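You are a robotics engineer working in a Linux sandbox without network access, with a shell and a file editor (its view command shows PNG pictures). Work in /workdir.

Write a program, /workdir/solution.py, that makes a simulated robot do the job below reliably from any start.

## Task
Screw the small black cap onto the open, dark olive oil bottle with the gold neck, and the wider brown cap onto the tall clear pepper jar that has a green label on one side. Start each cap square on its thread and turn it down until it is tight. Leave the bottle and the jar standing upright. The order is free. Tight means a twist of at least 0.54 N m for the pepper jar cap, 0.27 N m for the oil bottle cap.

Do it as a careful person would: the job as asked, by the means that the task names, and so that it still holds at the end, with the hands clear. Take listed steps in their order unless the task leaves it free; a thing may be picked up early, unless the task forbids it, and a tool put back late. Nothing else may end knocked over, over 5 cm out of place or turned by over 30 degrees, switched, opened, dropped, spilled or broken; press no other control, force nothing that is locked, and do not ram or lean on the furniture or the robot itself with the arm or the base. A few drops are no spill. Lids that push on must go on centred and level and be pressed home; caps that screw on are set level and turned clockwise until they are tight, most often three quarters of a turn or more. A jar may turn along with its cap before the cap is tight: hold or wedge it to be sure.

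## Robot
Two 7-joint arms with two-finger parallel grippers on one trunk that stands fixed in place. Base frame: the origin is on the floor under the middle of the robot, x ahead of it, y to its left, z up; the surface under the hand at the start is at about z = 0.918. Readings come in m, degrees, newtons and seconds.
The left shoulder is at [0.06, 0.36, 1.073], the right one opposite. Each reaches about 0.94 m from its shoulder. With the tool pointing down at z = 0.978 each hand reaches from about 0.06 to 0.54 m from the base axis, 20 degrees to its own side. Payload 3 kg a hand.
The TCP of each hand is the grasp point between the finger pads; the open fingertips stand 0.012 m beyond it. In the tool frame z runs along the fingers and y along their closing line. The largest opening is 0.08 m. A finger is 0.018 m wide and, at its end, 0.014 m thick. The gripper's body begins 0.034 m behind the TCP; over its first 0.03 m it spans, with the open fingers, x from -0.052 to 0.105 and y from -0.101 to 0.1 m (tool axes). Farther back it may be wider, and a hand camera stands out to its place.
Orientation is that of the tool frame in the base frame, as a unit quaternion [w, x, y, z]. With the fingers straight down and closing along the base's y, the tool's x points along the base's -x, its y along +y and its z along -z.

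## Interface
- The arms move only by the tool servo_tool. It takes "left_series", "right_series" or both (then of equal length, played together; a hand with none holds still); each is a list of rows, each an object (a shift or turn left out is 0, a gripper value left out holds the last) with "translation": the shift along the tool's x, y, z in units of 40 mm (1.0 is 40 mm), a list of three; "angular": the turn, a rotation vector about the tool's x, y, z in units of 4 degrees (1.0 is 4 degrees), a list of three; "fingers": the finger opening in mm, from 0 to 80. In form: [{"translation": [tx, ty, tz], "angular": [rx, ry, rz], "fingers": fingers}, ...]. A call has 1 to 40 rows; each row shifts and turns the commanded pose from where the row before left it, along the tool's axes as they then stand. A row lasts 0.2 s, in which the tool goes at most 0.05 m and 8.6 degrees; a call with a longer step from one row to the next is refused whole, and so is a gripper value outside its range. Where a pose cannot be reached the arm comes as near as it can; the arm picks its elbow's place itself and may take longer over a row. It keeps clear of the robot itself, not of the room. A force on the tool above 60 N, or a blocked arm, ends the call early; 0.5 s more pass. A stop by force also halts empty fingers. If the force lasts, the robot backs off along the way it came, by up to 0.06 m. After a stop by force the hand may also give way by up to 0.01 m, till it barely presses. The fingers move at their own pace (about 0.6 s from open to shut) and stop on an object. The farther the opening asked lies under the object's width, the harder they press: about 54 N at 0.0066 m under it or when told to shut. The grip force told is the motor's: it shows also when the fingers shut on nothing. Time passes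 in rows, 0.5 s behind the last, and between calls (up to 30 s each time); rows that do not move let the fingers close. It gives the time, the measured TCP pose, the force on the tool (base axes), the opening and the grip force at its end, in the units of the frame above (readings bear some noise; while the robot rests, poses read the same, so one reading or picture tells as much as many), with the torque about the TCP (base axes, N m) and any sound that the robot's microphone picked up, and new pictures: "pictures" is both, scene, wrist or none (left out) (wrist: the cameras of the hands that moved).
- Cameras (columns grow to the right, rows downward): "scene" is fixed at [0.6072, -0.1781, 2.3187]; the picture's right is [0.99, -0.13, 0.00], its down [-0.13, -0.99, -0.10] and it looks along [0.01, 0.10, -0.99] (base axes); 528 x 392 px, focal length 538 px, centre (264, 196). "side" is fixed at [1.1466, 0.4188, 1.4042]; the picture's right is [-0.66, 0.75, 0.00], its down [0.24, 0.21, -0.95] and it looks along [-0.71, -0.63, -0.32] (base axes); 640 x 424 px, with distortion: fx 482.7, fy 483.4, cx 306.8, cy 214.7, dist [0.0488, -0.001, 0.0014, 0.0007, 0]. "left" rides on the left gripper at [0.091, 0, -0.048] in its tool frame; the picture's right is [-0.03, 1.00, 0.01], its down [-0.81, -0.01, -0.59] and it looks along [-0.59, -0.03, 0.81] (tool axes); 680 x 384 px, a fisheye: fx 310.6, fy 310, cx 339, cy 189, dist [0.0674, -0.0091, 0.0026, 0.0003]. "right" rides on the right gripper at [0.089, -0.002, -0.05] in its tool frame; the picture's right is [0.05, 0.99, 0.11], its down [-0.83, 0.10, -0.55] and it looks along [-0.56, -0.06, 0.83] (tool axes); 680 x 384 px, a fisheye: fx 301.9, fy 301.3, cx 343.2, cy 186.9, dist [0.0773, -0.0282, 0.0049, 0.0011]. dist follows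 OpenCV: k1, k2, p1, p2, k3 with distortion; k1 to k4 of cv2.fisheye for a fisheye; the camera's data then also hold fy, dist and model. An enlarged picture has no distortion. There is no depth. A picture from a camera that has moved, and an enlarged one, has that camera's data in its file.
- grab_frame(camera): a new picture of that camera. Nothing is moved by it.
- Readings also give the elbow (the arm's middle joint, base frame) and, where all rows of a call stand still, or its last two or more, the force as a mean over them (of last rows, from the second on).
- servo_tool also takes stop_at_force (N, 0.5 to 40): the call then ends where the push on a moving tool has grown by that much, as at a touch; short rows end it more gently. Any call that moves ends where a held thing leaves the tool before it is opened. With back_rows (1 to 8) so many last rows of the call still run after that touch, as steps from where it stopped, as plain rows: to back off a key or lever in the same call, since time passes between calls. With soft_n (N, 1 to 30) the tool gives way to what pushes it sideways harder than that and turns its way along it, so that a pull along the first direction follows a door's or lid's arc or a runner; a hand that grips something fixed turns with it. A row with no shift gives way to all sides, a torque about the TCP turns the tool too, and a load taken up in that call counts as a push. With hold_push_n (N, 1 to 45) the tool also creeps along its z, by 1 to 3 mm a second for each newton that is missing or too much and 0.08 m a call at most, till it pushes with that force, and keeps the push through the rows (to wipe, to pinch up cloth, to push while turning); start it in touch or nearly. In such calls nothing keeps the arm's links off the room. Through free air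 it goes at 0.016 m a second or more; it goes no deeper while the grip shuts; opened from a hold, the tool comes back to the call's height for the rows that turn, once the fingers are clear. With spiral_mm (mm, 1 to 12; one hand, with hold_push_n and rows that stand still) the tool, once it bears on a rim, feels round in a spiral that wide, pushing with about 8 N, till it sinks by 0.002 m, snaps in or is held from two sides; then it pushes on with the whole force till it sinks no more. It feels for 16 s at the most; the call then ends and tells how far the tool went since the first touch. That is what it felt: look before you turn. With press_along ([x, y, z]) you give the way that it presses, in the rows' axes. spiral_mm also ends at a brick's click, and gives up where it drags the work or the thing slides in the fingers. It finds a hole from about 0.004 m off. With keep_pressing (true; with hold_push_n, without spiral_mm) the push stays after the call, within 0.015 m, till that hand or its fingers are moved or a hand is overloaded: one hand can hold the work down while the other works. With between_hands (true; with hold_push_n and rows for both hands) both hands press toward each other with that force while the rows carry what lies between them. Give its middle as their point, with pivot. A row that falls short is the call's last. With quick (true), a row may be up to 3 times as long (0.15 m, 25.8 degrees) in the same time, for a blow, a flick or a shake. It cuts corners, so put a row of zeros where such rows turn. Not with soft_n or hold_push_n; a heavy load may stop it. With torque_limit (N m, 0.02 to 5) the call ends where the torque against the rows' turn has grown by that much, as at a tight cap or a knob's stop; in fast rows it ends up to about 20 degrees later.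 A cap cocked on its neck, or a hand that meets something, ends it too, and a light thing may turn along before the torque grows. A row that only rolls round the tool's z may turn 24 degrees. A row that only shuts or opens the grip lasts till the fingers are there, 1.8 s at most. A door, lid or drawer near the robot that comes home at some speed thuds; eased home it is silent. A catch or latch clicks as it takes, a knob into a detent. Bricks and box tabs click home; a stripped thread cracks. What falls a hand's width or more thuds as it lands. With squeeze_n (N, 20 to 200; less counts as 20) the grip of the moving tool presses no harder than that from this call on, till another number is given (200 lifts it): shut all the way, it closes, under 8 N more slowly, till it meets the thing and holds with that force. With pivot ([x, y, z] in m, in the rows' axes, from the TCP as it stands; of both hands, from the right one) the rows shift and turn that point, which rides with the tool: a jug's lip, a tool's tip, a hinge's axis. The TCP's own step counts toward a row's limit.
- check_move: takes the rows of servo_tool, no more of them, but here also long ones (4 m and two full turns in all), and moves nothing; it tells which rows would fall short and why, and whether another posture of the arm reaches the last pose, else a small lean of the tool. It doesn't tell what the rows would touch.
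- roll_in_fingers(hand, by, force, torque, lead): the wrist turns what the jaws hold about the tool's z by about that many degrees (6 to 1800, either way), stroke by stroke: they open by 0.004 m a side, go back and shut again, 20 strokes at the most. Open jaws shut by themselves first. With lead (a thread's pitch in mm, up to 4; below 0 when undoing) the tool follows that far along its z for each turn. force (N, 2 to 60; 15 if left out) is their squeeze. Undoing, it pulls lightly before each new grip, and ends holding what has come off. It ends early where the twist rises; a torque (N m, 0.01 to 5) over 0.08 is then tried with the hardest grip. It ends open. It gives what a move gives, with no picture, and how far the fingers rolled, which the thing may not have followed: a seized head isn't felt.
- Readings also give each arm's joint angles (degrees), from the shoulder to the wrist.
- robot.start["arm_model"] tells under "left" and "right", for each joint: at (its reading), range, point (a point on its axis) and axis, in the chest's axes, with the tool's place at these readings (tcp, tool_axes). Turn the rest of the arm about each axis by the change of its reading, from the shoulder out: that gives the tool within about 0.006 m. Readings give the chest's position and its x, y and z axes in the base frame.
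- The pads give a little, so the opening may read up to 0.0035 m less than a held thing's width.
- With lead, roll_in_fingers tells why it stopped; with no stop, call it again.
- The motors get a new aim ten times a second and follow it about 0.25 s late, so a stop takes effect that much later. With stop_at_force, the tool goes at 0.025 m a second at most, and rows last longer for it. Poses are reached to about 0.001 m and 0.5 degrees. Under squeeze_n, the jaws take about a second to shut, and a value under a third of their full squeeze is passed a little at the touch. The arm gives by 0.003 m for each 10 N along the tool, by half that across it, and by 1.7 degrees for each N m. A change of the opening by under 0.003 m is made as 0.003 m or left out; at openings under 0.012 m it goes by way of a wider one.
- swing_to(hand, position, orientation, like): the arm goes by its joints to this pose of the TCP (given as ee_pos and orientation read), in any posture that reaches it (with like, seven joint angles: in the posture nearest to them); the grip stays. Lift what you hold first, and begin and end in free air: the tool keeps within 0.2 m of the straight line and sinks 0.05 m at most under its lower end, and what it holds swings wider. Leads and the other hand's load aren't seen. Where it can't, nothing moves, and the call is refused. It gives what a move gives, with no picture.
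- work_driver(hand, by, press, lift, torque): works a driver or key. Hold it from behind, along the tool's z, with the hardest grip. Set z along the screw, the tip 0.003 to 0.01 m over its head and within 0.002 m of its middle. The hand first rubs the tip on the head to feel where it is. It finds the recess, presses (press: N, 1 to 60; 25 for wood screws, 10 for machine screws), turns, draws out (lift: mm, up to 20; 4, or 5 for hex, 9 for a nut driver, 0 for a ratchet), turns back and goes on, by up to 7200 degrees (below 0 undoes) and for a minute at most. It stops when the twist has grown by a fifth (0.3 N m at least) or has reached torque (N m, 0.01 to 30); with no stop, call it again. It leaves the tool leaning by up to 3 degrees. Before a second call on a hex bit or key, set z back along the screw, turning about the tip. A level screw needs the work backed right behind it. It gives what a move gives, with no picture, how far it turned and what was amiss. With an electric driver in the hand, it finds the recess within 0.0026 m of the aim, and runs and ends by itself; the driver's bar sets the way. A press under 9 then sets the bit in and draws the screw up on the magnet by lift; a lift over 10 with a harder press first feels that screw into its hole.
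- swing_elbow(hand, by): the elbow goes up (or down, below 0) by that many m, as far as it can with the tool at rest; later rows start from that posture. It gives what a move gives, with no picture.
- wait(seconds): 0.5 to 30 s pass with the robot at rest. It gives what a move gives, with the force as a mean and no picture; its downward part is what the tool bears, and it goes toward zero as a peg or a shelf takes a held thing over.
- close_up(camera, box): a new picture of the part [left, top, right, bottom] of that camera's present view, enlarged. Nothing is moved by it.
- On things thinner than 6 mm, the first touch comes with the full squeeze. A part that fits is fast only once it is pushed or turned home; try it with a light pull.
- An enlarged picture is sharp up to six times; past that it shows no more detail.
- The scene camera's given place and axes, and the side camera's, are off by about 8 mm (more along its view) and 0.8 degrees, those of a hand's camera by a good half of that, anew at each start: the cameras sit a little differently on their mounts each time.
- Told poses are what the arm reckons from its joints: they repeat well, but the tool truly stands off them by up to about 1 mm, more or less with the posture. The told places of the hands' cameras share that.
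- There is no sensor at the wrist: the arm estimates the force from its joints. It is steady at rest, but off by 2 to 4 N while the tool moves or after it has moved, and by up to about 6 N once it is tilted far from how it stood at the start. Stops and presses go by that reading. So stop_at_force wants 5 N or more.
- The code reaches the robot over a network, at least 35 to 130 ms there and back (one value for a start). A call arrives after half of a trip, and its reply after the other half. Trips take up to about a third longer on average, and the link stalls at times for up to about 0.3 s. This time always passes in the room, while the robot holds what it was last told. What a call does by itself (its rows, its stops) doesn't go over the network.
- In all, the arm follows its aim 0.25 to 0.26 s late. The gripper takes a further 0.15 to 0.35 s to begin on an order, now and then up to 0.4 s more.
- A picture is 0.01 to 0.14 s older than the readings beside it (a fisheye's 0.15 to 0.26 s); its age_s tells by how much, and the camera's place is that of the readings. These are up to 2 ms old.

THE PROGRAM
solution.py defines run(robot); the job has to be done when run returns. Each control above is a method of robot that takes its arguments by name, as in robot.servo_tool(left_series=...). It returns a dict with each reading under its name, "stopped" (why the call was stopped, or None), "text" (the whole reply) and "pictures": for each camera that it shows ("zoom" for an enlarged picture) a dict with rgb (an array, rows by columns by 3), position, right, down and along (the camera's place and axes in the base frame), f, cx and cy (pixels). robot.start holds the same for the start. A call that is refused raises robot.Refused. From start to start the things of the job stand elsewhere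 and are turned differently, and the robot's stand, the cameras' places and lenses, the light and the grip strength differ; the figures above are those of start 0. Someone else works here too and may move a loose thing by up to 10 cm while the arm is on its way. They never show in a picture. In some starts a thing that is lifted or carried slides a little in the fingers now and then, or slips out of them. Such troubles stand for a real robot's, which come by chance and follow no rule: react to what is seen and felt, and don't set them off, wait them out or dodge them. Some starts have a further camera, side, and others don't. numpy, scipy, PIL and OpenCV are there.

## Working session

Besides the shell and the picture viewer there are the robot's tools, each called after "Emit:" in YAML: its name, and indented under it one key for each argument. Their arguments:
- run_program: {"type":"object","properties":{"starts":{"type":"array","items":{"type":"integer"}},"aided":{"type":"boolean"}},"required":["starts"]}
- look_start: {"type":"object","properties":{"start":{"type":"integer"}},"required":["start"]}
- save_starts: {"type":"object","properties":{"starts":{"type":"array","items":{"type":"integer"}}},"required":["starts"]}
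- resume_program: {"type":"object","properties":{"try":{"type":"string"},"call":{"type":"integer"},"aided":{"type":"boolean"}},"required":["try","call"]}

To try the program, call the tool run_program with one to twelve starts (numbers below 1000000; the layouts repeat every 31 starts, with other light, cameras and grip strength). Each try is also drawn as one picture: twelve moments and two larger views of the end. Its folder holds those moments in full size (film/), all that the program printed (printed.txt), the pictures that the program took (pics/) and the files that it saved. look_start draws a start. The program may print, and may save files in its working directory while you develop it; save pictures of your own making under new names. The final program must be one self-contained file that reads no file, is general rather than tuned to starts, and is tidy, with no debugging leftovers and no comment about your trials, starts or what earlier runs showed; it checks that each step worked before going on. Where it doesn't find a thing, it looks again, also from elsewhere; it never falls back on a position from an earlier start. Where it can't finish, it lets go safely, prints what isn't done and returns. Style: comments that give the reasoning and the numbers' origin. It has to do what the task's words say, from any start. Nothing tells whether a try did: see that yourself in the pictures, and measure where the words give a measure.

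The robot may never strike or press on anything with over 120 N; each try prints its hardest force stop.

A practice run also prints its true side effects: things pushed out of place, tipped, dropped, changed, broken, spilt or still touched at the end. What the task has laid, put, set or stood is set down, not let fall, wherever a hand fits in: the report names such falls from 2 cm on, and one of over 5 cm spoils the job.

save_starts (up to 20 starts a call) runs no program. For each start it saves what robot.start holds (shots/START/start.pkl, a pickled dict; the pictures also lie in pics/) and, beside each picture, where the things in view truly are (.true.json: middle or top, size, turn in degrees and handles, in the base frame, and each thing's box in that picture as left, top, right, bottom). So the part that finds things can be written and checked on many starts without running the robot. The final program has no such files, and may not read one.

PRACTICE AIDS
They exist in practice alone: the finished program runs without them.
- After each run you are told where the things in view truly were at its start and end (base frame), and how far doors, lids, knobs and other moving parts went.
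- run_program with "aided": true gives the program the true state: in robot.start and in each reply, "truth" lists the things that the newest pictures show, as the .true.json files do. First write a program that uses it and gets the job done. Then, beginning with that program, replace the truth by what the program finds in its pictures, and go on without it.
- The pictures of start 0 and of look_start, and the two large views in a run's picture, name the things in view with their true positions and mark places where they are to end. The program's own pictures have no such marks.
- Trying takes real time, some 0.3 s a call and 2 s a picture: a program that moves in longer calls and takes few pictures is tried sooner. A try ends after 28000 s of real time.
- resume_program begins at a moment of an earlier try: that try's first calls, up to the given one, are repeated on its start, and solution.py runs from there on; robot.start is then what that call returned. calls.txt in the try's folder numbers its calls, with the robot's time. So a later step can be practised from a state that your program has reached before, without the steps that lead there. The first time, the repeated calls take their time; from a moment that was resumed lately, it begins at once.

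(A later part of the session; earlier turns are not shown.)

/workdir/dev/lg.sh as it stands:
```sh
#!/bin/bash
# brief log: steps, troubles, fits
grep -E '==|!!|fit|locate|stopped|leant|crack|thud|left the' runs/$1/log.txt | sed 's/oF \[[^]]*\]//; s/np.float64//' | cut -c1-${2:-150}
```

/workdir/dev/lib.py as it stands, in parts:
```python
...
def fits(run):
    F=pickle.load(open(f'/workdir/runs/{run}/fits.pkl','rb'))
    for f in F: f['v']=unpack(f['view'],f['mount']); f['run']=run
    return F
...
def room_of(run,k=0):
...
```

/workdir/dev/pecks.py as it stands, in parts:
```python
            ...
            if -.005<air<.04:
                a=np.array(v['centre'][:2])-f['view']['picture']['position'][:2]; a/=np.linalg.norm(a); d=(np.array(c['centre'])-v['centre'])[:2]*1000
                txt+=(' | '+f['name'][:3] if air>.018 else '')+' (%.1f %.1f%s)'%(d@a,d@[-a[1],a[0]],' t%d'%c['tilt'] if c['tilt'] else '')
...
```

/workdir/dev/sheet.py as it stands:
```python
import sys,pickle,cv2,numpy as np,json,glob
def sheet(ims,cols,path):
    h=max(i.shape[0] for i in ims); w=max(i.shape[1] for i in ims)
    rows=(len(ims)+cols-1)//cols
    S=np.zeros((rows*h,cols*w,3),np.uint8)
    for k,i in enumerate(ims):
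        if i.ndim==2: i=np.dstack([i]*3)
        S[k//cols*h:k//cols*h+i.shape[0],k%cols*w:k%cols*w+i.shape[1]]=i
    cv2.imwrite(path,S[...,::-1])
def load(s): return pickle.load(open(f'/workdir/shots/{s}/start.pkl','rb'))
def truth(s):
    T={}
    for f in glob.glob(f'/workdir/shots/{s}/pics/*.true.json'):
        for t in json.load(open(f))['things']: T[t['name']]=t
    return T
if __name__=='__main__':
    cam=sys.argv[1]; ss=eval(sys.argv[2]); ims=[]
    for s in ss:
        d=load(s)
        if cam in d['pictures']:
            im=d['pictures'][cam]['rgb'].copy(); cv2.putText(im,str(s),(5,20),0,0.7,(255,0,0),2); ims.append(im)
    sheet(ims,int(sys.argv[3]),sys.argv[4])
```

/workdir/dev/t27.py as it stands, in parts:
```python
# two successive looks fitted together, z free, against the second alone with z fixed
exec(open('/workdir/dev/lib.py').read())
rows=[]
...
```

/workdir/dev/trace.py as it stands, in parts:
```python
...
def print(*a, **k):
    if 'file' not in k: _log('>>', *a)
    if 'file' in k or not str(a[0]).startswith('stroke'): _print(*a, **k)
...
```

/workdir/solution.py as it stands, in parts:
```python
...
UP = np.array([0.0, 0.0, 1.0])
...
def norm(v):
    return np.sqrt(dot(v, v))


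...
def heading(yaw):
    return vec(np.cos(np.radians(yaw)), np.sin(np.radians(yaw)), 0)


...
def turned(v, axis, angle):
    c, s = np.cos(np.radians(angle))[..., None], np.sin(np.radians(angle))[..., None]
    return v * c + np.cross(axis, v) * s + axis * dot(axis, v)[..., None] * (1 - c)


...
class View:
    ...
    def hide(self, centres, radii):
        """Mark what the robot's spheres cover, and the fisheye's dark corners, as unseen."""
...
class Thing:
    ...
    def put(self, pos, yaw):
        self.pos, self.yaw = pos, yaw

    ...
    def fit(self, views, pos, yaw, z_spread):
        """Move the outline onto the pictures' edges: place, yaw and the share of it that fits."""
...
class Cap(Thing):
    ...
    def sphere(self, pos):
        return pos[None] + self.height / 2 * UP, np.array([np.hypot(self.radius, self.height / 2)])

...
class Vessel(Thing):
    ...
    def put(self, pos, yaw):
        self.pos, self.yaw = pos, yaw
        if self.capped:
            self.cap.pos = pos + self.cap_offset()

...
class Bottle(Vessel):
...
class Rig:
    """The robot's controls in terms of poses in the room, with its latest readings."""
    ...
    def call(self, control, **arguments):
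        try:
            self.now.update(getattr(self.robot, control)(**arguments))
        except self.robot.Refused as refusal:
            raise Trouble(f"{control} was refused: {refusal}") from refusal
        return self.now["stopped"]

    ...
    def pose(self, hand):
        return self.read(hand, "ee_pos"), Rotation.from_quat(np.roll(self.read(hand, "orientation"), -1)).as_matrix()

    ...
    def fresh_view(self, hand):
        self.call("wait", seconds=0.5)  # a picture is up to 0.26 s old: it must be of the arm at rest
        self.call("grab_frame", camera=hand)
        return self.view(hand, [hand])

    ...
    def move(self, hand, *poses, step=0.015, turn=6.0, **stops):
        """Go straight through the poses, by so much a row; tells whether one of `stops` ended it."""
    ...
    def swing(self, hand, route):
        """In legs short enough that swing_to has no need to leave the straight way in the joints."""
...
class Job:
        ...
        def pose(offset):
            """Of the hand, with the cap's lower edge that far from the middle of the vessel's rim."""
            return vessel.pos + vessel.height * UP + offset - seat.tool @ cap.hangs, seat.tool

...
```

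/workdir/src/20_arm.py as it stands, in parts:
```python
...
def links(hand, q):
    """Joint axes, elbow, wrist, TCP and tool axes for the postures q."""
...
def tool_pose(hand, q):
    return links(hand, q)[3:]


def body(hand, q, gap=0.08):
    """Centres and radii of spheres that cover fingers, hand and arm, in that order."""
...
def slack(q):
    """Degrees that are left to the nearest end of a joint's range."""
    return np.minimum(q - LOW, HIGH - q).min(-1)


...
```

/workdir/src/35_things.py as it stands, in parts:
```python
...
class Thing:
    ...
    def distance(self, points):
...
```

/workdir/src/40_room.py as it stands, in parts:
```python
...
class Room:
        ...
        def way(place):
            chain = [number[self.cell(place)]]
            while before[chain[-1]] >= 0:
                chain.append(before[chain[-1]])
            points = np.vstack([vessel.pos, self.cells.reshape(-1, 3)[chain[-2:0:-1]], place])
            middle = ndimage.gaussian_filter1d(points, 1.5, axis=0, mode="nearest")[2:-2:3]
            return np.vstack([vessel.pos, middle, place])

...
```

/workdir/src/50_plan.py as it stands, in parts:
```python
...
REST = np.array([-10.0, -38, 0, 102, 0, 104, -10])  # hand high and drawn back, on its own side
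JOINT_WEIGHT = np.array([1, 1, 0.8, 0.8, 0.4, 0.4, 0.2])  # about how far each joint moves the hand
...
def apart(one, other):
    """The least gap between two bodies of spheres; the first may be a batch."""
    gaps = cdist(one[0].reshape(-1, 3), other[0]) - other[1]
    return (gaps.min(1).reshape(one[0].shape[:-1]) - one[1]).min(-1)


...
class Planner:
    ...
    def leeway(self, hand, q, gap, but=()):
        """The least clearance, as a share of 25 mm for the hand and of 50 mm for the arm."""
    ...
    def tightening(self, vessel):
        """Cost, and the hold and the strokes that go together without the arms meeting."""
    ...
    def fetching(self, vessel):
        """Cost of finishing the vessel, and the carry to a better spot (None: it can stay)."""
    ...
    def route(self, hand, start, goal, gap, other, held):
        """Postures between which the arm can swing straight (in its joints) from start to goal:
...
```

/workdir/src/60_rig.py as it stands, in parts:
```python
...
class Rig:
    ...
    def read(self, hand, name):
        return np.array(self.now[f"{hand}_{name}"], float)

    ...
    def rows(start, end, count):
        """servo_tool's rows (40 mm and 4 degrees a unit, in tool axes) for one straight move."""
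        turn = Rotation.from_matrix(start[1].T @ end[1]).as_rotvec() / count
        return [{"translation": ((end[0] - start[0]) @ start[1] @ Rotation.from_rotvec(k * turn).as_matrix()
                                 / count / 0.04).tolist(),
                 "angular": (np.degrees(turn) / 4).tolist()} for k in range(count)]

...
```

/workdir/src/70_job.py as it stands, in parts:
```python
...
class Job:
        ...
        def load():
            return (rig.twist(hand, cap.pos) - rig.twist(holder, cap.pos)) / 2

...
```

Emit:
resume_program:
  try: "025_start9"
  call: 62
  aided: true

```text
start 9: the program ran to its end; ended at 433 s after 303 calls; force stops 0; side effects: oil bottle was pushed out of place; oil bottle/cap is still touched; picture: runs/026_start9/film.png
truly, at the start (base frame, m): olive oil bottle middle [0.494, -0.048, 1.036], turned 112.0 degrees; pepper jar middle [0.575, -0.154, 1.013], turned 46.0 degrees; vinegar bottle cap middle [0.514, -0.312, 1.176], turned -164.0 degrees; paper bag middle [0.525, -0.307, 1.048]; vinegar bottle middle [0.514, -0.312, 1.049], turned -164.0 degrees; paper towel roll middle [0.473, -0.54, 1.089], turned 180.0 degrees; salt jar clasp middle [0.687, 0.392, 1.001], turned to 0.0 degrees (shut 0.0, open 100.0); salt jar lid middle [0.724, 0.372, 0.995], turned to -0.0 degrees (shut 0.0, open 125.0); paper towel stand middle [0.473, -0.539, 1.097], turned -150.0 degrees; oil bottle cap middle [0.618, 0.016, 0.924], turned -132.0 degrees; salt jar middle [0.725, 0.371, 0.952], turned -118.0 degrees; squash end middle [0.816, -0.256, 0.965], turned -174.0 degrees; pepper jar cap middle [0.698, -0.023, 0.927], turned -153.0 degrees
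truly, at the end (base frame, m): olive oil bottle middle [0.421, 0.262, 1.036], turned 98.0 degrees; pepper jar middle [0.575, -0.154, 1.013], turned 46.0 degrees; oil bottle cap middle [0.391, 0.263, 1.172], turned -146.0 degrees; vinegar bottle cap middle [0.514, -0.312, 1.176], turned -164.0 degrees; salt jar clasp middle [0.687, 0.392, 1.001], turned to 0.0 degrees (shut 0.0, open 100.0); paper towel roll middle [0.473, -0.54, 1.089], turned 180.0 degrees; salt jar lid middle [0.724, 0.372, 0.995], turned to -0.0 degrees (shut 0.0, open 125.0); salt jar middle [0.725, 0.371, 0.952], turned -118.0 degrees; paper bag middle [0.525, -0.307, 1.048]; vinegar bottle middle [0.514, -0.312, 1.049], turned -164.0 degrees
truly, parts that move: salt jar clasp turns from 0 (shut) to 100 (open) degrees: 0 at the start, 0 to 0 on the way, 0 at the end; salt jar lid turns from 0 (shut) to 125 (open) degrees: -0 at the start, -0 to -0 on the way, -0 at the end
pitch 49.993863517552
0 IN []
  OUT [[-0.9, -1.0, -0.9], [-1.2, -0.3, -0.9], [-0.5, 0.2, -0.9], [-1.7, 0.7, -0.9], [-1.8, 1.6, -0.9], [-0.4, -1.2, -0.6], [-0.2, 0.0, -0.7], [-0.1, -0.3, -0.8], [-0.5, 0.6, -0.8], [-0.3, 1.1, -0.8], [0.8, -1.5, -0.8], [0.2, -0.4, -1.0], [0.1, 0.0, -1.0], [0.1, 0.5, -0.9], [0.4, 1.3, -0.7], [1.1, -1.5, -0.8], [0.8, -1.1, -0.8], [1.2, -0.2, -0.9], [1.0, 0.6, -0.8], [1.3, 0.6, -0.6], [2.1, -1.1, -0.8], [1.1, 0.0, -1.0], [1.2, -0.2, -0.7], [1.3, 0.7, -0.8], [1.9, 1.7, -0.8]]
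[([0.4, 0.261, 1.036], 98.0, 0), ([0.392, 0.263, 1.172], -162.0, 1)]
8 IN []
  OUT [[-1.4, -1.6, -0.9], [-1.4, -0.4, -0.8], [-2.5, -0.8, -0.8], [-1.2, -0.1, -0.9], [-1.2, 1.7, -0.7], [-0.6, -1.3, -0.8], [-0.8, -1.1, -0.6], [-0.2, 0.0, -0.9], [-1.0, 1.3, -0.9], [-1.0, 1.2, -0.7], [-0.1, -1.7, -0.7], [0.5, -0.6, -0.8], [-0.1, -0.2, -0.7], [0.4, 0.5, -0.9], [0.6, 0.6, -0.7], [1.4, -1.1, -0.8], [0.7, -1.7, -0.8], [0.2, -0.1, -0.7], [1.0, 1.2, -0.6], [0.6, 1.2, -1.0], [1.2, -1.5, -0.8], [1.9, -1.3, -0.6], [1.8, -0.6, -1.0], [1.6, 0.5, -1.0], [1.4, 0.7, -0.9]]
[([0.41, 0.26, 1.036], 98.0, 0), ([0.391, 0.263, 1.173], -154.0, 1)]
16 IN [[0.1, 0.6, -5.7], [0.6, 1.9, -5.1], [1.8, -1.6, -6.3], [1.5, -0.3, -5.6], [1.1, 0.2, -6.1], [1.3, 0.9, -6.2], [2.0, 1.3, -6.1]]
  OUT [[-1.7, -1.5, -0.9], [-0.9, -1.3, -0.9], [-2.1, 0.0, -1.0], [-1.2, 0.7, -1.1], [-2.2, 1.3, -0.8], [-0.4, -1.5, -1.0], [-1.0, -0.5, -1.0], [-0.8, 0.3, -1.0], [-0.5, 1.3, -1.1], [-0.6, 1.3, -1.0], [0.9, -1.3, -1.0], [-0.2, -0.7, -1.1], [0.2, -0.3, -1.0], [0.9, 0.8, -1.2], [-0.1, 1.5, -1.2], [0.9, -0.8, -1.0], [1.5, -0.6, -1.3], [0.7, 0.2, -1.6]]
[([0.421, 0.262, 1.036], 98.0, 0), ([0.391, 0.263, 1.172], -146.0, 1)]
```

```bash
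cd /workdir && cat > dev/t28.py <<'E'
import sys,glob,pickle,re,numpy as np
for run in sorted(r.split('/')[-2] for a in sys.argv[1:] for r in glob.glob(f'/workdir/runs/{a}*/fits.pkl')):
    F=pickle.load(open(f'/workdir/runs/{run}/fits.pkl','rb')); rows=[]
    for f in F:
        if f['name']=='oil bottle' and f.get('gap',1)<.04 and all(n in f['truth'] for n in ('olive oil bottle','oil bottle cap')):
            v,c=f['truth']['olive oil bottle'],f['truth']['oil bottle cap']; air=c['foot_top_z'][0]-v['foot_top_z'][1]
            if .018<air<.04: rows.append([run,f['n'],'pitch %.0f'%np.degrees(np.arcsin(-f['pose'][1][2,2])),'gap',float(f['gap']),'capyaw',c['yaw'],'botyaw',v['yaw'],'rel',(c['yaw']-v['yaw'])%360,0])
            elif -.005<air<.018 and rows: rows[-1][-1]+=1
    for r in rows: print(*r)
E
python dev/t28.py 02; ls runs | tr '\n' ' '
```

```text
024_start0 37 pitch 90 gap 0.03 capyaw -137.0 botyaw 125.0 rel 98.0 0
024_start2 33 pitch 90 gap 0.0304 capyaw -19.0 botyaw 130.0 rel 211.0 0
024_start6 34 pitch 90 gap 0.0301 capyaw -67.0 botyaw -28.0 rel 321.0 0
024_start9 37 pitch 90 gap 0.0302 capyaw -178.0 botyaw 112.0 rel 70.0 0
025_start1 38 pitch 90 gap 0.0299 capyaw -72.0 botyaw 43.0 rel 245.0 0
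025_start10 200 pitch 70 gap 0.0299 capyaw 60.0 botyaw -78.0 rel 138.0 8
025_start10 306 pitch 70 gap 0.0297 capyaw 90.0 botyaw -78.0 rel 168.0 2
025_start12 183 pitch 80 gap 0.0304 capyaw 78.0 botyaw 96.0 rel 342.0 8
025_start12 287 pitch 80 gap 0.03 capyaw 78.0 botyaw 96.0 rel 342.0 0
025_start13 35 pitch 80 gap 0.0296 capyaw -164.0 botyaw -114.0 rel 310.0 0
025_start15 39 pitch 80 gap 0.0297 capyaw -67.0 botyaw 20.0 rel 273.0 1
025_start3 36 pitch 90 gap 0.0302 capyaw -25.0 botyaw -124.0 rel 99.0 0
025_start4 83 pitch 70 gap 0.0297 capyaw 113.0 botyaw -25.0 rel 138.0 0
025_start5 96 pitch 90 gap 0.0302 capyaw -133.0 botyaw 81.0 rel 146.0 0
025_start7 55 pitch 90 gap 0.03 capyaw 103.0 botyaw 147.0 rel 316.0 0
025_start8 54 pitch nan gap 0.03 capyaw 24.0 botyaw -32.0 rel 56.0 0
025_start9 59 pitch 50 gap 0.0296 capyaw -163.0 botyaw 98.0 rel 99.0 8
025_start9 159 pitch 90 gap 0.0302 capyaw -148.0 botyaw 98.0 rel 114.0 0
003_start2 004_start2 005_start2 006_start2 007_start2 008_start2 009_start2 010_start2 011_start2 012_start2 013_start20 013_start25 014_start0 014_start1 014_start10 014_start12 014_start14 014_start17 014_start3 014_start4 014_start5 014_start6 014_start7 014_start8 015_start11 015_start18 015_start19 015_start2 015_start20 015_start21 015_start22 015_start24 015_start25 015_start27 015_start29 015_start9 016_start2 017_start2 018_start2 019_start2 020_start0 020_start2 020_start9 021_start0 021_start2 022_start2 023_start2 023_start33 023_start64 023_start9 024_start0 024_start2 024_start6 024_start9 025_start1 025_start10 025_start12 025_start13 025_start14 025_start15 025_start3 025_start4 025_start5 025_start7 025_start8 025_start9 026_start9 /workdir/dev/t28.py:7: RuntimeWarning: invalid value encountered in arcsin
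  if .018<air<.04: rows.append([run,f['n'],'pitch %.0f'%np.degrees(np.arcsin(-f['pose'][1][2,2])),'gap',float(f['gap']),'capyaw',c['yaw'],'botyaw',v['yaw'],'rel',(c['yaw']-v['yaw'])%360,0])
```

View /workdir/runs/026_start9/film.png

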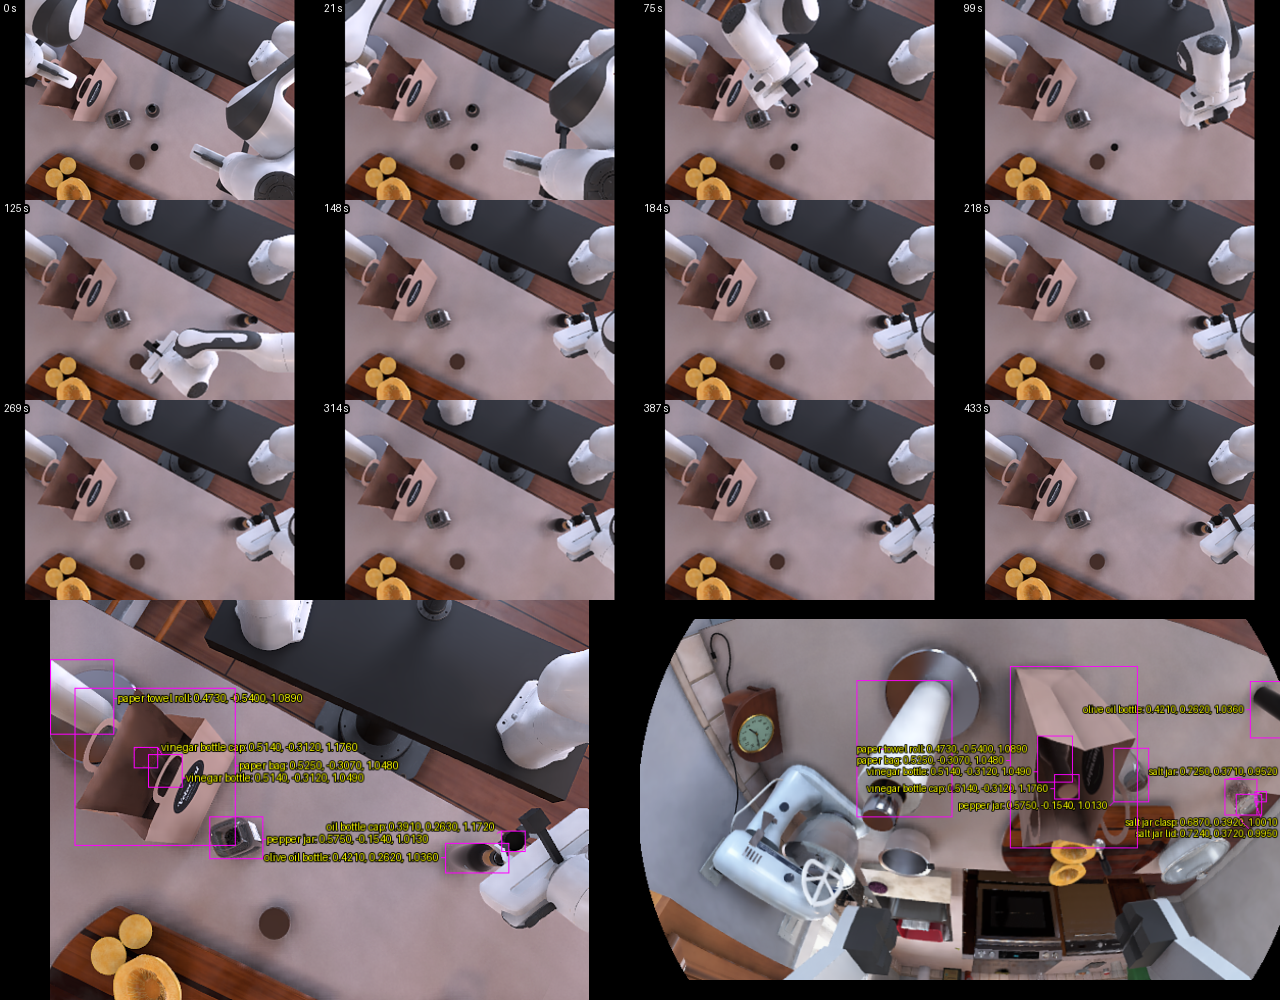

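```bash
cd /workdir && python - <<'E' > /tmp/m.py
import pickle,glob
f=sorted(glob.glob('/workdir/runs/025_start9/survey*.pkl'))[0]
print('MOUNTS=',{k:v.tolist() for k,v in pickle.load(open(f,'rb'))['mounts'].items()})
E
cat > dev/e9.py <<'E'
def run(robot):
    rig=Rig(robot); h='left'; p0,R=rig.pose(h); rig.mounts={k:np.array(v) for k,v in MOUNTS.items()}
    b=Bottle(); b.put(np.r_[p0[:2],.9145],0); top=.9145+.243+.0145+.003; rng=np.random.default_rng(1)
    def see():
        v=rig.fresh_view(h); v.hide(*b.cap.sphere(rig.pose(h)[0]-.0145*UP)); pos,_,s=b.fit([v],b.pos,0,1e-5); b.put(pos,0); return s
    see(); b0=b.pos
    for k in range(30):
        d=heading(rng.uniform(0,360))*(.0003+.0001*k)
        a=np.r_[(b.pos+d)[:2],top]
        rig.move(h,(a+.006*UP,R),step=.005); rig.move(h,(a+.003*UP,R),step=.005); rig.move(h,(a,R),step=.005); p1=rig.pose(h)[0]
        rig.move(h,(a-.009*UP,R),step=.003,stop_at_force=6)
        p=rig.pose(h)[0]; was=b.pos
        rig.move(h,(np.r_[p[:2],top+.012],R),step=.005); s=see()
        print(k,'aim',(d*1000)[:2].round(1),'before',((p1-was)*1000)[:2].round(1),'at',((p-was)*1000)[:2].round(1),'r %.1f'%(norm((p-was)[:2])*1000),'depth %.1f'%((top-.003-p[2])*1000),'moved',((b.pos-was)*1000)[:2].round(1),'%.2f'%s)
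    print([(t['centre'],t['yaw'],t['tilt']) for t in rig.now['truth'] if 'oil' in t['name']],b.pos)
E
cat src/*.py /tmp/m.py dev/e9.py > solution.py
```

```text
(no output)
```

Emit:
resume_program:
  try: "025_start9"
  call: 159
  aided: true

```text
start 9: the program ran to its end; ended at 499 s after 212 calls; force stops 0; side effects: oil bottle was pushed out of place; oil bottle/cap is still touched; picture: runs/027_start9/film.png
truly, at the start (base frame, m): olive oil bottle middle [0.494, -0.048, 1.036], turned 112.0 degrees; pepper jar middle [0.575, -0.154, 1.013], turned 46.0 degrees; vinegar bottle cap middle [0.514, -0.312, 1.176], turned -164.0 degrees; paper bag middle [0.525, -0.307, 1.048]; vinegar bottle middle [0.514, -0.312, 1.049], turned -164.0 degrees; paper towel roll middle [0.473, -0.54, 1.089], turned 180.0 degrees; salt jar clasp middle [0.687, 0.392, 1.001], turned to 0.0 degrees (shut 0.0, open 100.0); salt jar lid middle [0.724, 0.372, 0.995], turned to -0.0 degrees (shut 0.0, open 125.0); paper towel stand middle [0.473, -0.539, 1.097], turned -150.0 degrees; oil bottle cap middle [0.618, 0.016, 0.924], turned -132.0 degrees; salt jar middle [0.725, 0.371, 0.952], turned -118.0 degrees; squash end middle [0.816, -0.256, 0.965], turned -174.0 degrees; pepper jar cap middle [0.698, -0.023, 0.927], turned -153.0 degrees
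truly, at the end (base frame, m): olive oil bottle middle [0.394, 0.257, 1.036], turned 98.0 degrees; pepper jar middle [0.575, -0.154, 1.013], turned 46.0 degrees; oil bottle cap middle [0.398, 0.257, 1.181], turned -148.0 degrees; vinegar bottle cap middle [0.514, -0.312, 1.176], turned -164.0 degrees; salt jar clasp middle [0.687, 0.392, 1.001], turned to 0.0 degrees (shut 0.0, open 100.0); paper towel roll middle [0.473, -0.54, 1.089], turned 180.0 degrees; salt jar lid middle [0.724, 0.372, 0.995], turned to -0.0 degrees (shut 0.0, open 125.0); salt jar middle [0.725, 0.371, 0.952], turned -118.0 degrees; paper bag middle [0.525, -0.307, 1.048]; vinegar bottle middle [0.514, -0.312, 1.049], turned -164.0 degrees
truly, parts that move: salt jar clasp turns from 0 (shut) to 100 (open) degrees: 0 at the start, 0 to 0 on the way, 0 at the end; salt jar lid turns from 0 (shut) to 125 (open) degrees: -0 at the start, -0 to -0 on the way, -0 at the end
pth -0.8 moved [ 0.2 -0. ] 0.72
4 aim [-0.3  0.6] before [-0.4  1.1] at [0.1 0.7] r 0.7 depth -0.7 moved [ 0.4 -0.8] 0.74
5 aim [-0.7  0.4] before [-0.4  0.4] at [-1.4  0.2] r 1.5 depth 6.0 moved [-0.1  0. ] 0.76
6 aim [ 0.4 -0.8] before [ 0.2 -0.8] at [ 0.3 -0.6] r 0.7 depth -0.8 moved [-0.  -0.2] 0.72
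7 aim [-0.8  0.5] before [-1.2  0.6] at [-0.4 -0.3] r 0.5 depth 6.1 moved [-0. -0.] 0.73
8 aim [-1.  -0.3] before [-1.5  0.1] at [-0.9 -0.1] r 0.9 depth 5.7 moved [ 0.4 -0.2] 0.73
9 aim [1.2 0.2] before [ 0.5 -0.1] at [ 0.7 -0. ] r 0.7 depth -0.8 moved [-0.2 -0.1] 0.75
10 aim [ 0.  -1.3] before [ 0.2 -1.1] at [ 0.3 -1.4] r 1.4 depth -0.8 moved [-0.4 -0.3] 0.73
11 aim [-1.4 -0.3] before [-2.1 -0.7] at [-1.  -0.5] r 1.1 depth -0.2 moved [ 0.4 -0. ] 0.73
12 aim [-0.7  1.3] before [0.2 1.6] at [-0.1  1.2] r 1.2 depth -0.8 moved [-0.  -0.1] 0.73
13 aim [ 0.4 -1.6] before [ 0.3 -2.6] at [ 0.5 -2.2] r 2.2 depth -0.9 moved [-0.3  0.4] 0.75
14 aim [-0.6  1.6] before [0.2 2.2] at [-0.6  1.6] r 1.7 depth -0.8 moved [-0.5 -1. ] 0.73
15 aim [-1.7  0.5] before [-1.8  0.8] at [-1.7  0.5] r 1.7 depth 5.8 moved [-0.   0.1] 0.76
16 aim [1.3 1.4] before [2.4 1.4] at [1.3 1.1] r 1.7 depth -0.8 moved [-0.3  0.1] 0.76
17 aim [-1.6  1.1] before [-1.6  1.3] at [-1.4  1.3] r 1.9 depth -0.4 moved [ 0.2 -0.2] 0.77
18 aim [0.6 2. ] before [1.  2.7] at [0.7 1.2] r 1.4 depth -0.7 moved [-0.2  0.4] 0.72
19 aim [-0.2  2.2] before [-0.1  2.4] at [0.1 2.4] r 2.4 depth -0.8 moved [ 0.1 -0.5] 0.76
20 aim [ 0.  -2.3] before [-0.1 -2.8] at [-0.4 -2.3] r 2.3 depth -0.7 moved [ 0.4 -0.6] 0.76
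21 aim [-0.5  2.4] before [-1.5  2.5] at [-0.6  2.3] r 2.4 depth -0.6 moved [1. 0.] 0.74
22 aim [-2.5  0.2] before [-2.5  0.1] at [-2.3  0.3] r 2.4 depth -0.7 moved [ 0.1 -0.4] 0.72
23 aim [ 2.6 -0.3] before [2.7 0.2] at [2.3 0.2] r 2.3 depth -0.8 moved [0.1 0.3] 0.72
24 aim [ 2.6 -0.6] before [ 2.3 -0.4] at [ 2.8 -1.3] r 3.1 depth -0.6 moved [ 0.1 -0.2] 0.75
25 aim [-0.4 -2.8] before [-1.1 -2.2] at [-0.3 -3.4] r 3.4 depth -0.7 moved [ 0.2 -0.3] 0.73
26 aim [-2.8 -0.7] before [-2.1 -0.1] at [-2.4 -0.8] r 2.6 depth -0.6 moved [ 0.1 -0.1] 0.76
27 aim [-0.5  3. ] before [-0.7  3.6] at [-0.6  3. ] r 3.1 depth -0.8 moved [-0.  -0.1] 0.75
28 aim [1.7 2.6] before [1.8 2.5] at [1.9 2.7] r 3.3 depth -0.7 moved [0.2 0.2] 0.73
29 aim [ 3.1 -0.6] before [3.4 0.2] at [3.6 0. ] r 3.6 depth -0.6 moved [-0.4 -0.4] 0.76
[([0.394, 0.257, 1.036], 98.0, 0), ([0.398, 0.257, 1.181], -148.0, 0)] [0.39388227 0.25651716 0.9145073 ]
```

```bash
cd /workdir && cat > dev/e9.py <<'E'
def run(robot):
    rig=Rig(robot); h='left'; p0,R=rig.pose(h); rig.mounts={k:np.array(v) for k,v in MOUNTS.items()}
    b=Bottle(); b.put(np.r_[p0[:2],.9145],0); rim=.9145+.243+.0145+.0008; rng=np.random.default_rng(1)
    def see():
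        v=rig.fresh_view(h); v.hide(*b.cap.sphere(rig.pose(h)[0]-.0145*UP)); pos,_,s=b.fit([v],b.pos,0,1e-5); b.put(pos,0); return s
    def pose(c,off,tilt,way):
        "cap's lower middle at c+off, low side toward way"
        axis=np.cross(UP,way); T=turned(R.T,axis,tilt).T
        return c+off-.0145*UP+turned(.0145*UP,axis,tilt),T
    see()
    for k in range(16):
        d=heading(rng.uniform(0,360))*(.001+.0001*k); way=heading(rng.uniform(0,360))
        c=np.r_[(b.pos+d+(-.00115,.0002,0))[:2],rim]; was=b.pos; tilt=12; drop=.014*np.sin(np.radians(tilt))
        rig.move(h,pose(c,.003*way+.008*UP,tilt,way),step=.005); out=[]
        for side,deep,t in ((.003,.0015,12),(-.001,.003,12),(-.001,.004,6),(0,.006,0)):
            drop=.014*np.sin(np.radians(t))
            s=rig.move(h,pose(c,side*way+(drop-deep)*UP,t,way),step=.002,turn=2,stop_at_force=7); out.append(s)
            if s: break
        p,T=rig.pose(h)
        rig.move(h,(p+.008*UP,T),(np.r_[p[:2],rim+.014],R),step=.005); s=see()
        print(k,'err along %.1f across %.1f'%(d@way*1000,np.cross(way,d)[2]*1000),out,'depth %.1f'%((rim-p[2])*1000),'moved',((b.pos-was)*1000)[:2].round(1))
    for k in range(1):
        d=heading(40)*.002; c=np.r_[(b.pos+d+(-.00115,.0002,0))[:2],rim]; was=b.pos
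        rig.move(h,(c+.004*UP,R),step=.005); rig.move(h,(c+.001*UP,R),step=.005); t=rig.now['t']
        rig.call('servo_tool',left_series=[{}]*3,hold_push_n=6,spiral_mm=3)
        print([l for l in rig.now['text'].split('\n') if not l.startswith(('left','right','t:','chest'))],rig.now['t']-t,((rig.pose(h)[0]-c)*1000).round(1),d)
E
cat src/*.py /tmp/m.py dev/e9.py > solution.py
```

```text
(no output)
```

Emit:
resume_program:
  try: "025_start9"
  call: 159
  aided: true

```text
start 9: the program ran to its end; ended at 469 s after 133 calls; force stops 0; side effects: oil bottle was pushed out of place; oil bottle/cap is still touched; picture: runs/028_start9/film.png
truly, at the start (base frame, m): olive oil bottle middle [0.494, -0.048, 1.036], turned 112.0 degrees; pepper jar middle [0.575, -0.154, 1.013], turned 46.0 degrees; vinegar bottle cap middle [0.514, -0.312, 1.176], turned -164.0 degrees; paper bag middle [0.525, -0.307, 1.048]; vinegar bottle middle [0.514, -0.312, 1.049], turned -164.0 degrees; paper towel roll middle [0.473, -0.54, 1.089], turned 180.0 degrees; salt jar clasp middle [0.687, 0.392, 1.001], turned to 0.0 degrees (shut 0.0, open 100.0); salt jar lid middle [0.724, 0.372, 0.995], turned to -0.0 degrees (shut 0.0, open 125.0); paper towel stand middle [0.473, -0.539, 1.097], turned -150.0 degrees; oil bottle cap middle [0.618, 0.016, 0.924], turned -132.0 degrees; salt jar middle [0.725, 0.371, 0.952], turned -118.0 degrees; squash end middle [0.816, -0.256, 0.965], turned -174.0 degrees; pepper jar cap middle [0.698, -0.023, 0.927], turned -153.0 degrees
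truly, at the end (base frame, m): olive oil bottle middle [0.39, 0.261, 1.036], turned 94.0 degrees; pepper jar middle [0.575, -0.154, 1.013], turned 46.0 degrees; oil bottle cap middle [0.391, 0.263, 1.167], turned -148.0 degrees; vinegar bottle cap middle [0.514, -0.312, 1.176], turned -164.0 degrees; salt jar clasp middle [0.687, 0.392, 1.001], turned to 0.0 degrees (shut 0.0, open 100.0); paper towel roll middle [0.473, -0.54, 1.089], turned 180.0 degrees; salt jar lid middle [0.724, 0.372, 0.995], turned to -0.0 degrees (shut 0.0, open 125.0); salt jar middle [0.725, 0.371, 0.952], turned -118.0 degrees; paper bag middle [0.525, -0.307, 1.048]; vinegar bottle middle [0.514, -0.312, 1.049], turned -164.0 degrees
truly, parts that move: salt jar clasp turns from 0 (shut) to 100 (open) degrees: 0 at the start, 0 to 0 on the way, 0 at the end; salt jar lid turns from 0 (shut) to 125 (open) degrees: -0 at the start, -0 to -0 on the way, -0 at the end
0 err along -0.9 across -0.4 [False, False, False, False] depth 6.1 moved [-1.3  0.4]
1 err along 0.4 across 1.0 [False, False, False, False] depth 5.6 moved [0.2 0.9]
2 err along 0.9 across -0.8 [False, False, False, False] depth 6.9 moved [-0.3  0.6]
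3 err along -1.1 across 0.6 [False, False, False, False] depth 6.0 moved [ 1.1 -1.4]
4 err along -1.4 across -0.2 [False, False, False, False] depth 5.6 moved [-2. -1.]
5 err along 0.3 across 1.5 [False, False, False, True] depth 0.3 moved [ 3.1 -1.2]
6 err along -1.5 across -0.4 [False, False, False, False] depth 6.2 moved [-0.5  1.5]
7 err along 1.0 across -1.4 [False, False, False, False] depth 5.3 moved [-0.1  0.8]
8 err along -0.2 across -1.8 [False, False, False, False] depth 6.5 moved [1.6 0.5]
9 err along 1.8 across -0.7 [False, False, False, False] depth 5.9 moved [0.2 0.7]
10 err along -2.0 across 0.4 [False, False, False, False] depth 5.1 moved [-0.4 -2.6]
11 err along -2.1 across -0.1 [False, False, False, False] depth 5.8 moved [-2.7 -0.1]
12 err along 0.2 across 2.2 [False, False, False, True] depth 0.9 moved [2.3 1.2]
13 err along -0.2 across 2.3 [False, False, False, True] depth 0.2 moved [-2.1 -3.3]
14 err along 0.9 across 2.2 [False, False, False, False] depth 5.6 moved [0.7 2. ]
15 err along -2.0 across 1.5 [False, False, False, False] depth 6.3 moved [-2.9 -1.3]
['the left tool went since the first touch: [0.0006, 0.0025, 0.0]'] 17.19999999999999 [1.2 2.8 0.1] [0.00153209 0.00128558 0.        ]
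```

```bash
cd /workdir && sed 's/oF \[[^]]*\]//; s/np.float64//' runs/025_start3/log.txt | grep -n -B12 -m1 TROUBLE | cut -c1-220; grep -c . runs/025_start3/log.txt; grep TROUBLE runs/025_start3/log.txt | cut -c1-250 | sort | uniq -c | head; sed 's/oF \[[^]]*\]//; s/np.float64//' runs/025_start4/log.txt | grep -B6 -A3 TROUBLE | cut -c1-200 | head -40
```

```text
56- 200   #40 t99 servo l 7 {'stop_at_force': 6} [ 0.3861 -0.0992  1.1507] yaw 45.1 F [0.4, 0.4, 2.3] Tz 0.24  oTz 0.01 gap 0.0302 35.7   stopped in row 7 (left hand): the force on the tool changed by as much as was aske
57- 202   #41 t100 servo l 1  [ 0.3862 -0.0992  1.1507] yaw 45.1 F [0.6, 0.5, 2.4] Tz 0.24  oTz 0.04 gap 0.0542 0.0    
58- 203   #42 t102 servo l 8  [ 0.3869 -0.099   1.2308] yaw 45.1 F [1.1, -0.2, 1.8] Tz -0.09  oTz -0.05 gap 0.0542 0.1    
59- 205 fit black cap 1 [ 0.3853 -0.0987  1.1359] moved [-0.3 -0.4  0.1] yaw 0.0 share 0.89 ERR [-0.7  0.3  0.9] yaw 25.0 tilt 0
60- 207 == TIGHTEN oil bottle
61- 209 == TAKE oil bottle [r y-60 p25 f1 h0.110 c0.6 ] 0.08
62- 211   #45 t106 swing l 0  [0.4723 0.0581 1.2693] yaw 61.0 F [0.3, -0.2, 3.8] Tz 0.05  oTz 0.01 gap 0.0542 0.1 dq 2   
63- 212   #46 t108 swing l 0  [0.4626 0.2394 1.3616] yaw 77.2 F [-1.7, 0.6, 1.1] Tz -0.01  oTz -0.07 gap 0.0542 0.1 dq 1   
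64- 214   #47 t109 swing l 0  [0.3637 0.4139 1.4309] yaw 90.2 F [1.7, 1.4, 1.4] Tz 0.18  oTz -0.07 gap 0.0542 0.0 dq 0   
65- 215   #48 t110 servo r 1  [ 0.3638 -0.4138  1.4311] yaw 90.0 F [-0.4, -1.0, 1.4] Tz -0.06  oTz 0.11 gap 0.08 0.0    
66- 216   #49 t112 swing r 0  [ 0.3606 -0.2143  1.3923] yaw 68.7 F [-0.6, -1.3, 1.6] Tz 0.22  oTz 0.07 gap 0.08 0.1 dq 1   
67- 217   #50 t114 swing r 0  [ 0.3505 -0.0672  1.2537] yaw 46.1 F [-0.5, -0.4, 1.8] Tz 0.22  oTz 0.07 gap 0.08 0.0 dq 1   
68: 218 !! TROUBLE swing_to was refused: it found no way there; nothing moved
447
      1  218 !! TROUBLE swing_to was refused: it found no way there; nothing moved
      1  312 !! TROUBLE swing_to was refused: it found no way there; nothing moved
      1  423 !! TROUBLE swing_to was refused: it found no way there; nothing moved
      1  529 !! TROUBLE swing_to was refused: it found no way there; nothing moved
 252   #33 t103 servo l 20  [ 0.6512 -0.2504  1.1571] yaw -110.6 F [-1.6, -2.7, -8.6] Tz 0.29  oTz -0.13 gap 0.0251 57.2    
 257   #34 t106 servo l 15 {'stop_at_force': 6} [ 0.6502 -0.2502  1.1318] yaw -110.6 F [-1.3, -2.1, -3.9] Tz 0.12  oTz -0.08 gap 0.0251 57.2   stopped in row 15 (left hand): the force on the tool chan
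 260   #35 t108 servo l 1  [ 0.6501 -0.2503  1.1323] yaw -110.7 F [-0.3, -2.4, -1.4] Tz 0.05  oTz -0.09 gap 0.0798 0.1    
 262   #36 t110 servo l 8  [ 0.5784 -0.223   1.1526] yaw -110.7 F [0.5, -3.5, 0.0] Tz 0.32  oTz -0.03 gap 0.0798 0.0    
 264 fit oil bottle 1 [ 0.6514 -0.2499  0.9236] moved [1.4 0.1 0.6] yaw -35.8 share 0.73 ERR [ 0.4  0.1 -0.4] yaw -10.8 tilt 0
 264 == TAKE black cap [r y30 p70 f-1 h0.017 c1.1 ] 0.054400000000000004
 274 !! TROUBLE no clear way for the left arm
 274 >> Looking again, since no clear way for the left arm.
 274 == WITHDRAW
 284 !! TROUBLE no clear way for the left arm
 284 == SURVEY [ 0.52  0.2   1.48 15.   60.  ]
 301   #39 t132 servo l 9  [ 0.5271 -0.2226  1.3996] yaw -110.6 F [-0.8, -2.6, -0.5] Tz 0.26  oTz -0.06 gap 0.0798 0.1    
 302   #40 t133 servo l 1  [ 0.5267 -0.2232  1.3992] yaw -110.7 F [-0.7, -2.3, -0.2] Tz 0.26  oTz -0.06 gap 0.0798 0.1    
 303   #41 t134 servo r 2  [ 0.3141 -0.414   1.3991] yaw 89.8 F [2.9, 1.4, 1.4] Tz 0.08  oTz 0.36 gap 0.08 0.2    
 303   #42 t135 servo r 1  [ 0.3141 -0.4139  1.3998] yaw 89.8 F [1.6, 0.8, 1.8] Tz -0.06  oTz 0.31 gap 0.08 0.0    
 305 !! TROUBLE servo_tool was refused: row 1 steps farther than a row can; nothing moved
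 305 >> Looking again, since servo_tool was refused: row 1 steps farther than a row can; nothing moved.
 305 == WITHDRAW
 313   #43 t140 swing l 0  [0.6663 0.0416 1.3936] yaw -60.0 F [-1.6, -3.2, -1.1] Tz 0.23  oTz -0.21 gap 0.0798 0.1 dq 1   
```

View /workdir/start0/pics/000_side.png

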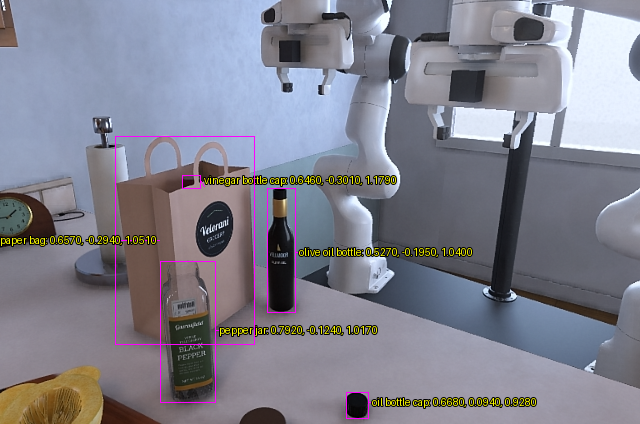

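```bash
cd /workdir && export OMP_NUM_THREADS=1 OPENBLAS_NUM_THREADS=1 && cat > dev/t29.py <<'E'
exec(open('/workdir/dev/lib.py').read())
c=json.load(open('start0/pics/000_side.json')); print({k:v for k,v in c.items()})
for px in ((499,293),(490,270),(513,270)):
    r=np.array(c['along'])+np.array(c['right'])*(px[0]-306.8)/482.7/1.008+np.array(c['down'])*(px[1]-214.7)/483.4/1.008
    p=np.array(c['position']); print(p+r*(.745-p[2])/r[2])
P,(b,j,bc,jc)=room_of('025_start3'); b.capped=True; b.put(b.pos,b.yaw)
cost,(hold,turn)=P.tightening(b); print(cost,hold.hand,hold.yaw,hold.pitch,hold.entry.round(),hold.q.round())
R=P.route('right',REST,hold.entry,.08,body('left',REST),[]); print(R.round())
for s,e in zip(R,R[1:]):
    for q in np.linspace(s,e,2+int(norm((e-s)*JOINT_WEIGHT)/35))[1:]:
        C,r=body('right',q); print(tool_pose('right',q)[0],q.round(),'elbow',links('right',q)[1],'wrist',links('right',q)[2],'mast',(norm(C[:,:2]-(0,0))-r).min())
E
python dev/t29.py
```

```text
{'position': [1.1466, 0.4188, 1.4042], 'right': [-0.6643, 0.7475, 0.0], 'down': [0.2391, 0.2125, -0.9474], 'along': [-0.7082, -0.6294, -0.3199], 'f': 482.7, 'cx': 306.8, 'cy': 214.7, 'fy': 483.4, 'dist': [0.0488, -0.001, 0.0014, 0.0007, 0], 'model': 'radial', 'age_s': 0.032}
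[-0.1549 -0.      0.745 ]
[-0.2895 -0.0806  0.745 ]
[-0.338  -0.0261  0.745 ]
1.6520184198696954 right 300.0 25 [-32. -67.  88. 127.   3.  78.  98.] [-34. -67.  89. 138.   4.  66.  98.]
[[-10. -38.   0. 102.   0. 104. -10.]
 [-32. -67.  88. 127.   3.  78.  98.]]
[ 0.3613 -0.2145  1.3912] [-17. -48.  29. 110.   1.  95.  26.] elbow [-0.1039 -0.2665  1.3395] wrist [ 0.211  -0.1655  1.5513] mast 0.10857269335927895
[ 0.3505 -0.0675  1.2523] [-25. -57.  59. 119.   2.  87.  62.] elbow [-0.1301 -0.195   1.2811] wrist [0.1868 0.0129 1.3842] mast -0.015378930451355799
[ 0.3479 -0.0334  1.0482] [-32. -67.  88. 127.   3.  78.  98.] elbow [-0.1408 -0.1369  1.2017] wrist [0.1814 0.081  1.1472] mast -0.04159661049274109
```

```bash
cd /workdir && cat > dev/e9.py <<'E'
def run(robot):
    rig=Rig(robot); h='right'; q0=rig.read(h,'joint angles'); q1=np.array([-32.,-67,88,127,3,78,98])
    def txt(r): return [l for l in r['text'].split('\n') if not l.startswith(('left_','right_','t:','chest'))]
    print(txt(robot.check_move(right_series=rig.rows(rig.pose(h),tool_pose(h,q1),10))))
    for s in (.3,.5,.6,.7,.8,.9,1):
        q=q0+s*(q1-q0)
        try: rig.swing(h,[rig.read(h,'joint angles'),q]); r='ok'
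        except Trouble as t: r=str(t)[20:40]
        C,R=body(h,q); print(s,r,abs(rig.read(h,'joint angles')-q).max().round(),rig.read(h,'elbow'),'mast %.3f'%(norm(C[:,:2]-(-.155,0))-R).min(),'trunk %.3f'%(norm(C[:,:2])-R).min())
    try: rig.move(h,tool_pose(h,q1))
    except Trouble as t: print(t)
    print(txt(rig.now),rig.read(h,'joint angles'),rig.read(h,'elbow'))
E
cat src/*.py dev/e9.py > solution.py
```

```text
(no output)
```

Emit:
resume_program:
  try: "025_start3"
  call: 50

```text
start 3: the program ran to its end; ended at 119 s after 9 calls; force stops 0; side effects: none; picture: runs/029_start3/film.png
truly, at the start (base frame, m): olive oil bottle middle [0.386, -0.099, 1.026], turned -124.0 degrees; pepper jar middle [0.519, -0.039, 1.003], turned 14.0 degrees; vinegar bottle cap middle [0.47, -0.312, 1.166], turned -153.0 degrees; paper bag middle [0.481, -0.305, 1.038]; vinegar bottle middle [0.47, -0.312, 1.039], turned -153.0 degrees; paper towel roll middle [0.401, -0.527, 1.085], turned -123.0 degrees; salt jar clasp middle [0.557, 0.385, 0.991], turned to 0.0 degrees (shut 0.0, open 100.0); salt jar lid middle [0.596, 0.368, 0.985], turned to -0.0 degrees (shut 0.0, open 125.0); oil bottle cap middle [0.564, 0.1, 0.914], turned -86.0 degrees; squash end middle [0.756, -0.198, 0.955], turned -163.0 degrees
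truly, at the end (base frame, m): olive oil bottle middle [0.386, -0.099, 1.026], turned -124.0 degrees; pepper jar middle [0.519, -0.039, 1.003], turned 14.0 degrees; oil bottle cap middle [0.386, -0.099, 1.145], turned -25.0 degrees; pepper jar cap middle [0.605, -0.052, 0.917], turned -98.0 degrees; paper bag middle [0.481, -0.305, 1.038]; vinegar bottle middle [0.47, -0.312, 1.039], turned -153.0 degrees; vinegar bottle cap middle [0.47, -0.312, 1.166], turned -153.0 degrees
truly, parts that move: salt jar clasp turns from 0 (shut) to 100 (open) degrees: 0 at the start, 0 to 0 on the way, 0 at the end; salt jar lid turns from 0 (shut) to 125 (open) degrees: -0 at the start, -0 to -0 on the way, -0 at the end
['every row is in reach']
0.3 ok 0.0 [-0.136  -0.1759  1.2592] mast 0.039 trunk -0.043
0.5 ok 1.0 [-0.137  -0.1648  1.2461] mast 0.024 trunk -0.058
0.6 ok 0.0 [-0.139  -0.1581  1.2351] mast 0.017 trunk -0.056
0.7 : it found no way th 4.0 [-0.139  -0.1581  1.2351] mast 0.011 trunk -0.051
0.8 : it found no way th 7.0 [-0.139  -0.1581  1.2351] mast 0.007 trunk -0.047
0.9 : it found no way th 11.0 [-0.139  -0.1581  1.2351] mast 0.003 trunk -0.043
1 : it found no way th 14.0 [-0.139  -0.1581  1.2351] mast 0.000 trunk -0.041
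["right joints allow a turn about the tool's z of: [0.0, -340.0]"] [-31.6 -58.5  89.5 127.2  -4.4  77.6 104.9] [-0.1261 -0.1492  1.2389]
```

```bash
cd /workdir && export OMP_NUM_THREADS=1 OPENBLAS_NUM_THREADS=1 && dev/lg.sh 025_start4 | head -14; cat > dev/t29.py <<'E'
exec(open('/workdir/dev/lib.py').read())
P,(b,j,bc,jc)=room_of('025_start4')
t=time.time(); cost,(g,way,lift)=P.fetching(b); print(time.time()-t,cost,g.hand,g.yaw,g.pitch,g.turn,g.exit.round(),tool_pose('left',g.exit)[0],way[-1])
b.put(way[-1],0); q=g.exit
C,r=body('left',q); print('leeway',P.leeway('left',q,.08),P.leeway('left',q,.08,[b]),'other',apart((C,r),body('right',REST)),'slack',slack(q))
d=P.room.distance(C)-r; print(d.round(3))
t=time.time()
try: print(P.route('left',q,REST,.08,body('right',REST),[]).round())
except Trouble as e: print(e)
print(time.time()-t)
E
python dev/t29.py
```

```text
   0 == SURVEY [ 0.52  0.2   1.48 15.   60.  ]
  47 fit finger pads 10 [ 0.001   0.0003 -0.0009] moved [ 1.   0.3 -0.9] yaw 0.0 share 0.98 
  47 fit finger pads 10 [-0.0006 -0.0005  0.001 ] moved [-0.6 -0.5  1. ] yaw 0.0 share 0.97 
  47 fit finger pads 10 [ 0.  0. -0.] moved [ 0.  0. -0.] yaw 0.0 share 0.98 
  47 fit finger pads 10 [-0. -0.  0.] moved [-0. -0.  0.] yaw 0.0 share 0.97 
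  66 locate oil bottle [0.9607 0.1986 0.9237] yaw 0.0 share 0.87 ERR [ 0.7  1.6 -0.3] yaw -11.0 tilt 0
  67 locate black cap [ 0.8244 -0.0243  0.9222] yaw 0.0 share 0.96 
  67 fit black cap 20 [0.9627 0.2039 1.1483] moved [ 2.   5.3 -5.9] yaw 0.0 share 0.49 
  82 locate pepper jar [0.7356 0.3615 0.9238] yaw 229.1 share 0.74 ERR [-1.4  0.5 -0.2] yaw 0.1 tilt 0
  86 locate brown cap [0.7506 0.1662 0.9224] yaw 0.0 share 0.97 
  87 fit brown cap 20 [0.7361 0.3641 1.0926] moved [  0.5   2.6 -10.2] yaw 0.0 share 0.25 
  88 fit oil bottle 20 [0.9614 0.1988 0.9231] moved [0.6 0.2 0. ] yaw 0.0 share 0.87 ERR [ 1.4  1.8 -0.9] yaw -11.0 tilt 0
  88 fit black cap 20 [ 0.8239 -0.0244  0.9231] moved [-0.6 -0.1 -0. ] yaw 0.0 share 0.96 
  89 fit pepper jar 20 [0.7359 0.3616 0.9231] moved [0.2 0.  0. ] yaw 229.2 share 0.73 ERR [-1.1  0.6 -0.9] yaw 0.2 tilt 0
2.921154260635376 10.2980659523006 left 15.0 15 -35.814503603489555 [104.  47. -76.  96. -63.  -2. -70.] [ 0.5778 -0.2225  1.1518] [ 0.65   -0.25    0.9231]
leeway 1.698802314526332 1.698802314526332 other 0.23744986306552385 slack 30.624409644202842
[0.064 0.084 0.064 0.084 0.116 0.103 0.095 0.092 0.095 0.103 0.116 0.127 0.115 0.11  0.115 0.127 0.107 0.111 0.103 0.13  0.155 0.135 0.128 0.141 0.158 0.181 0.196 0.12  0.179 0.137 0.175 0.221 0.273
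 0.304 0.296 0.294 0.325 0.285 0.233 0.127 0.205]
no clear way for the left arm
8.953089475631714
```

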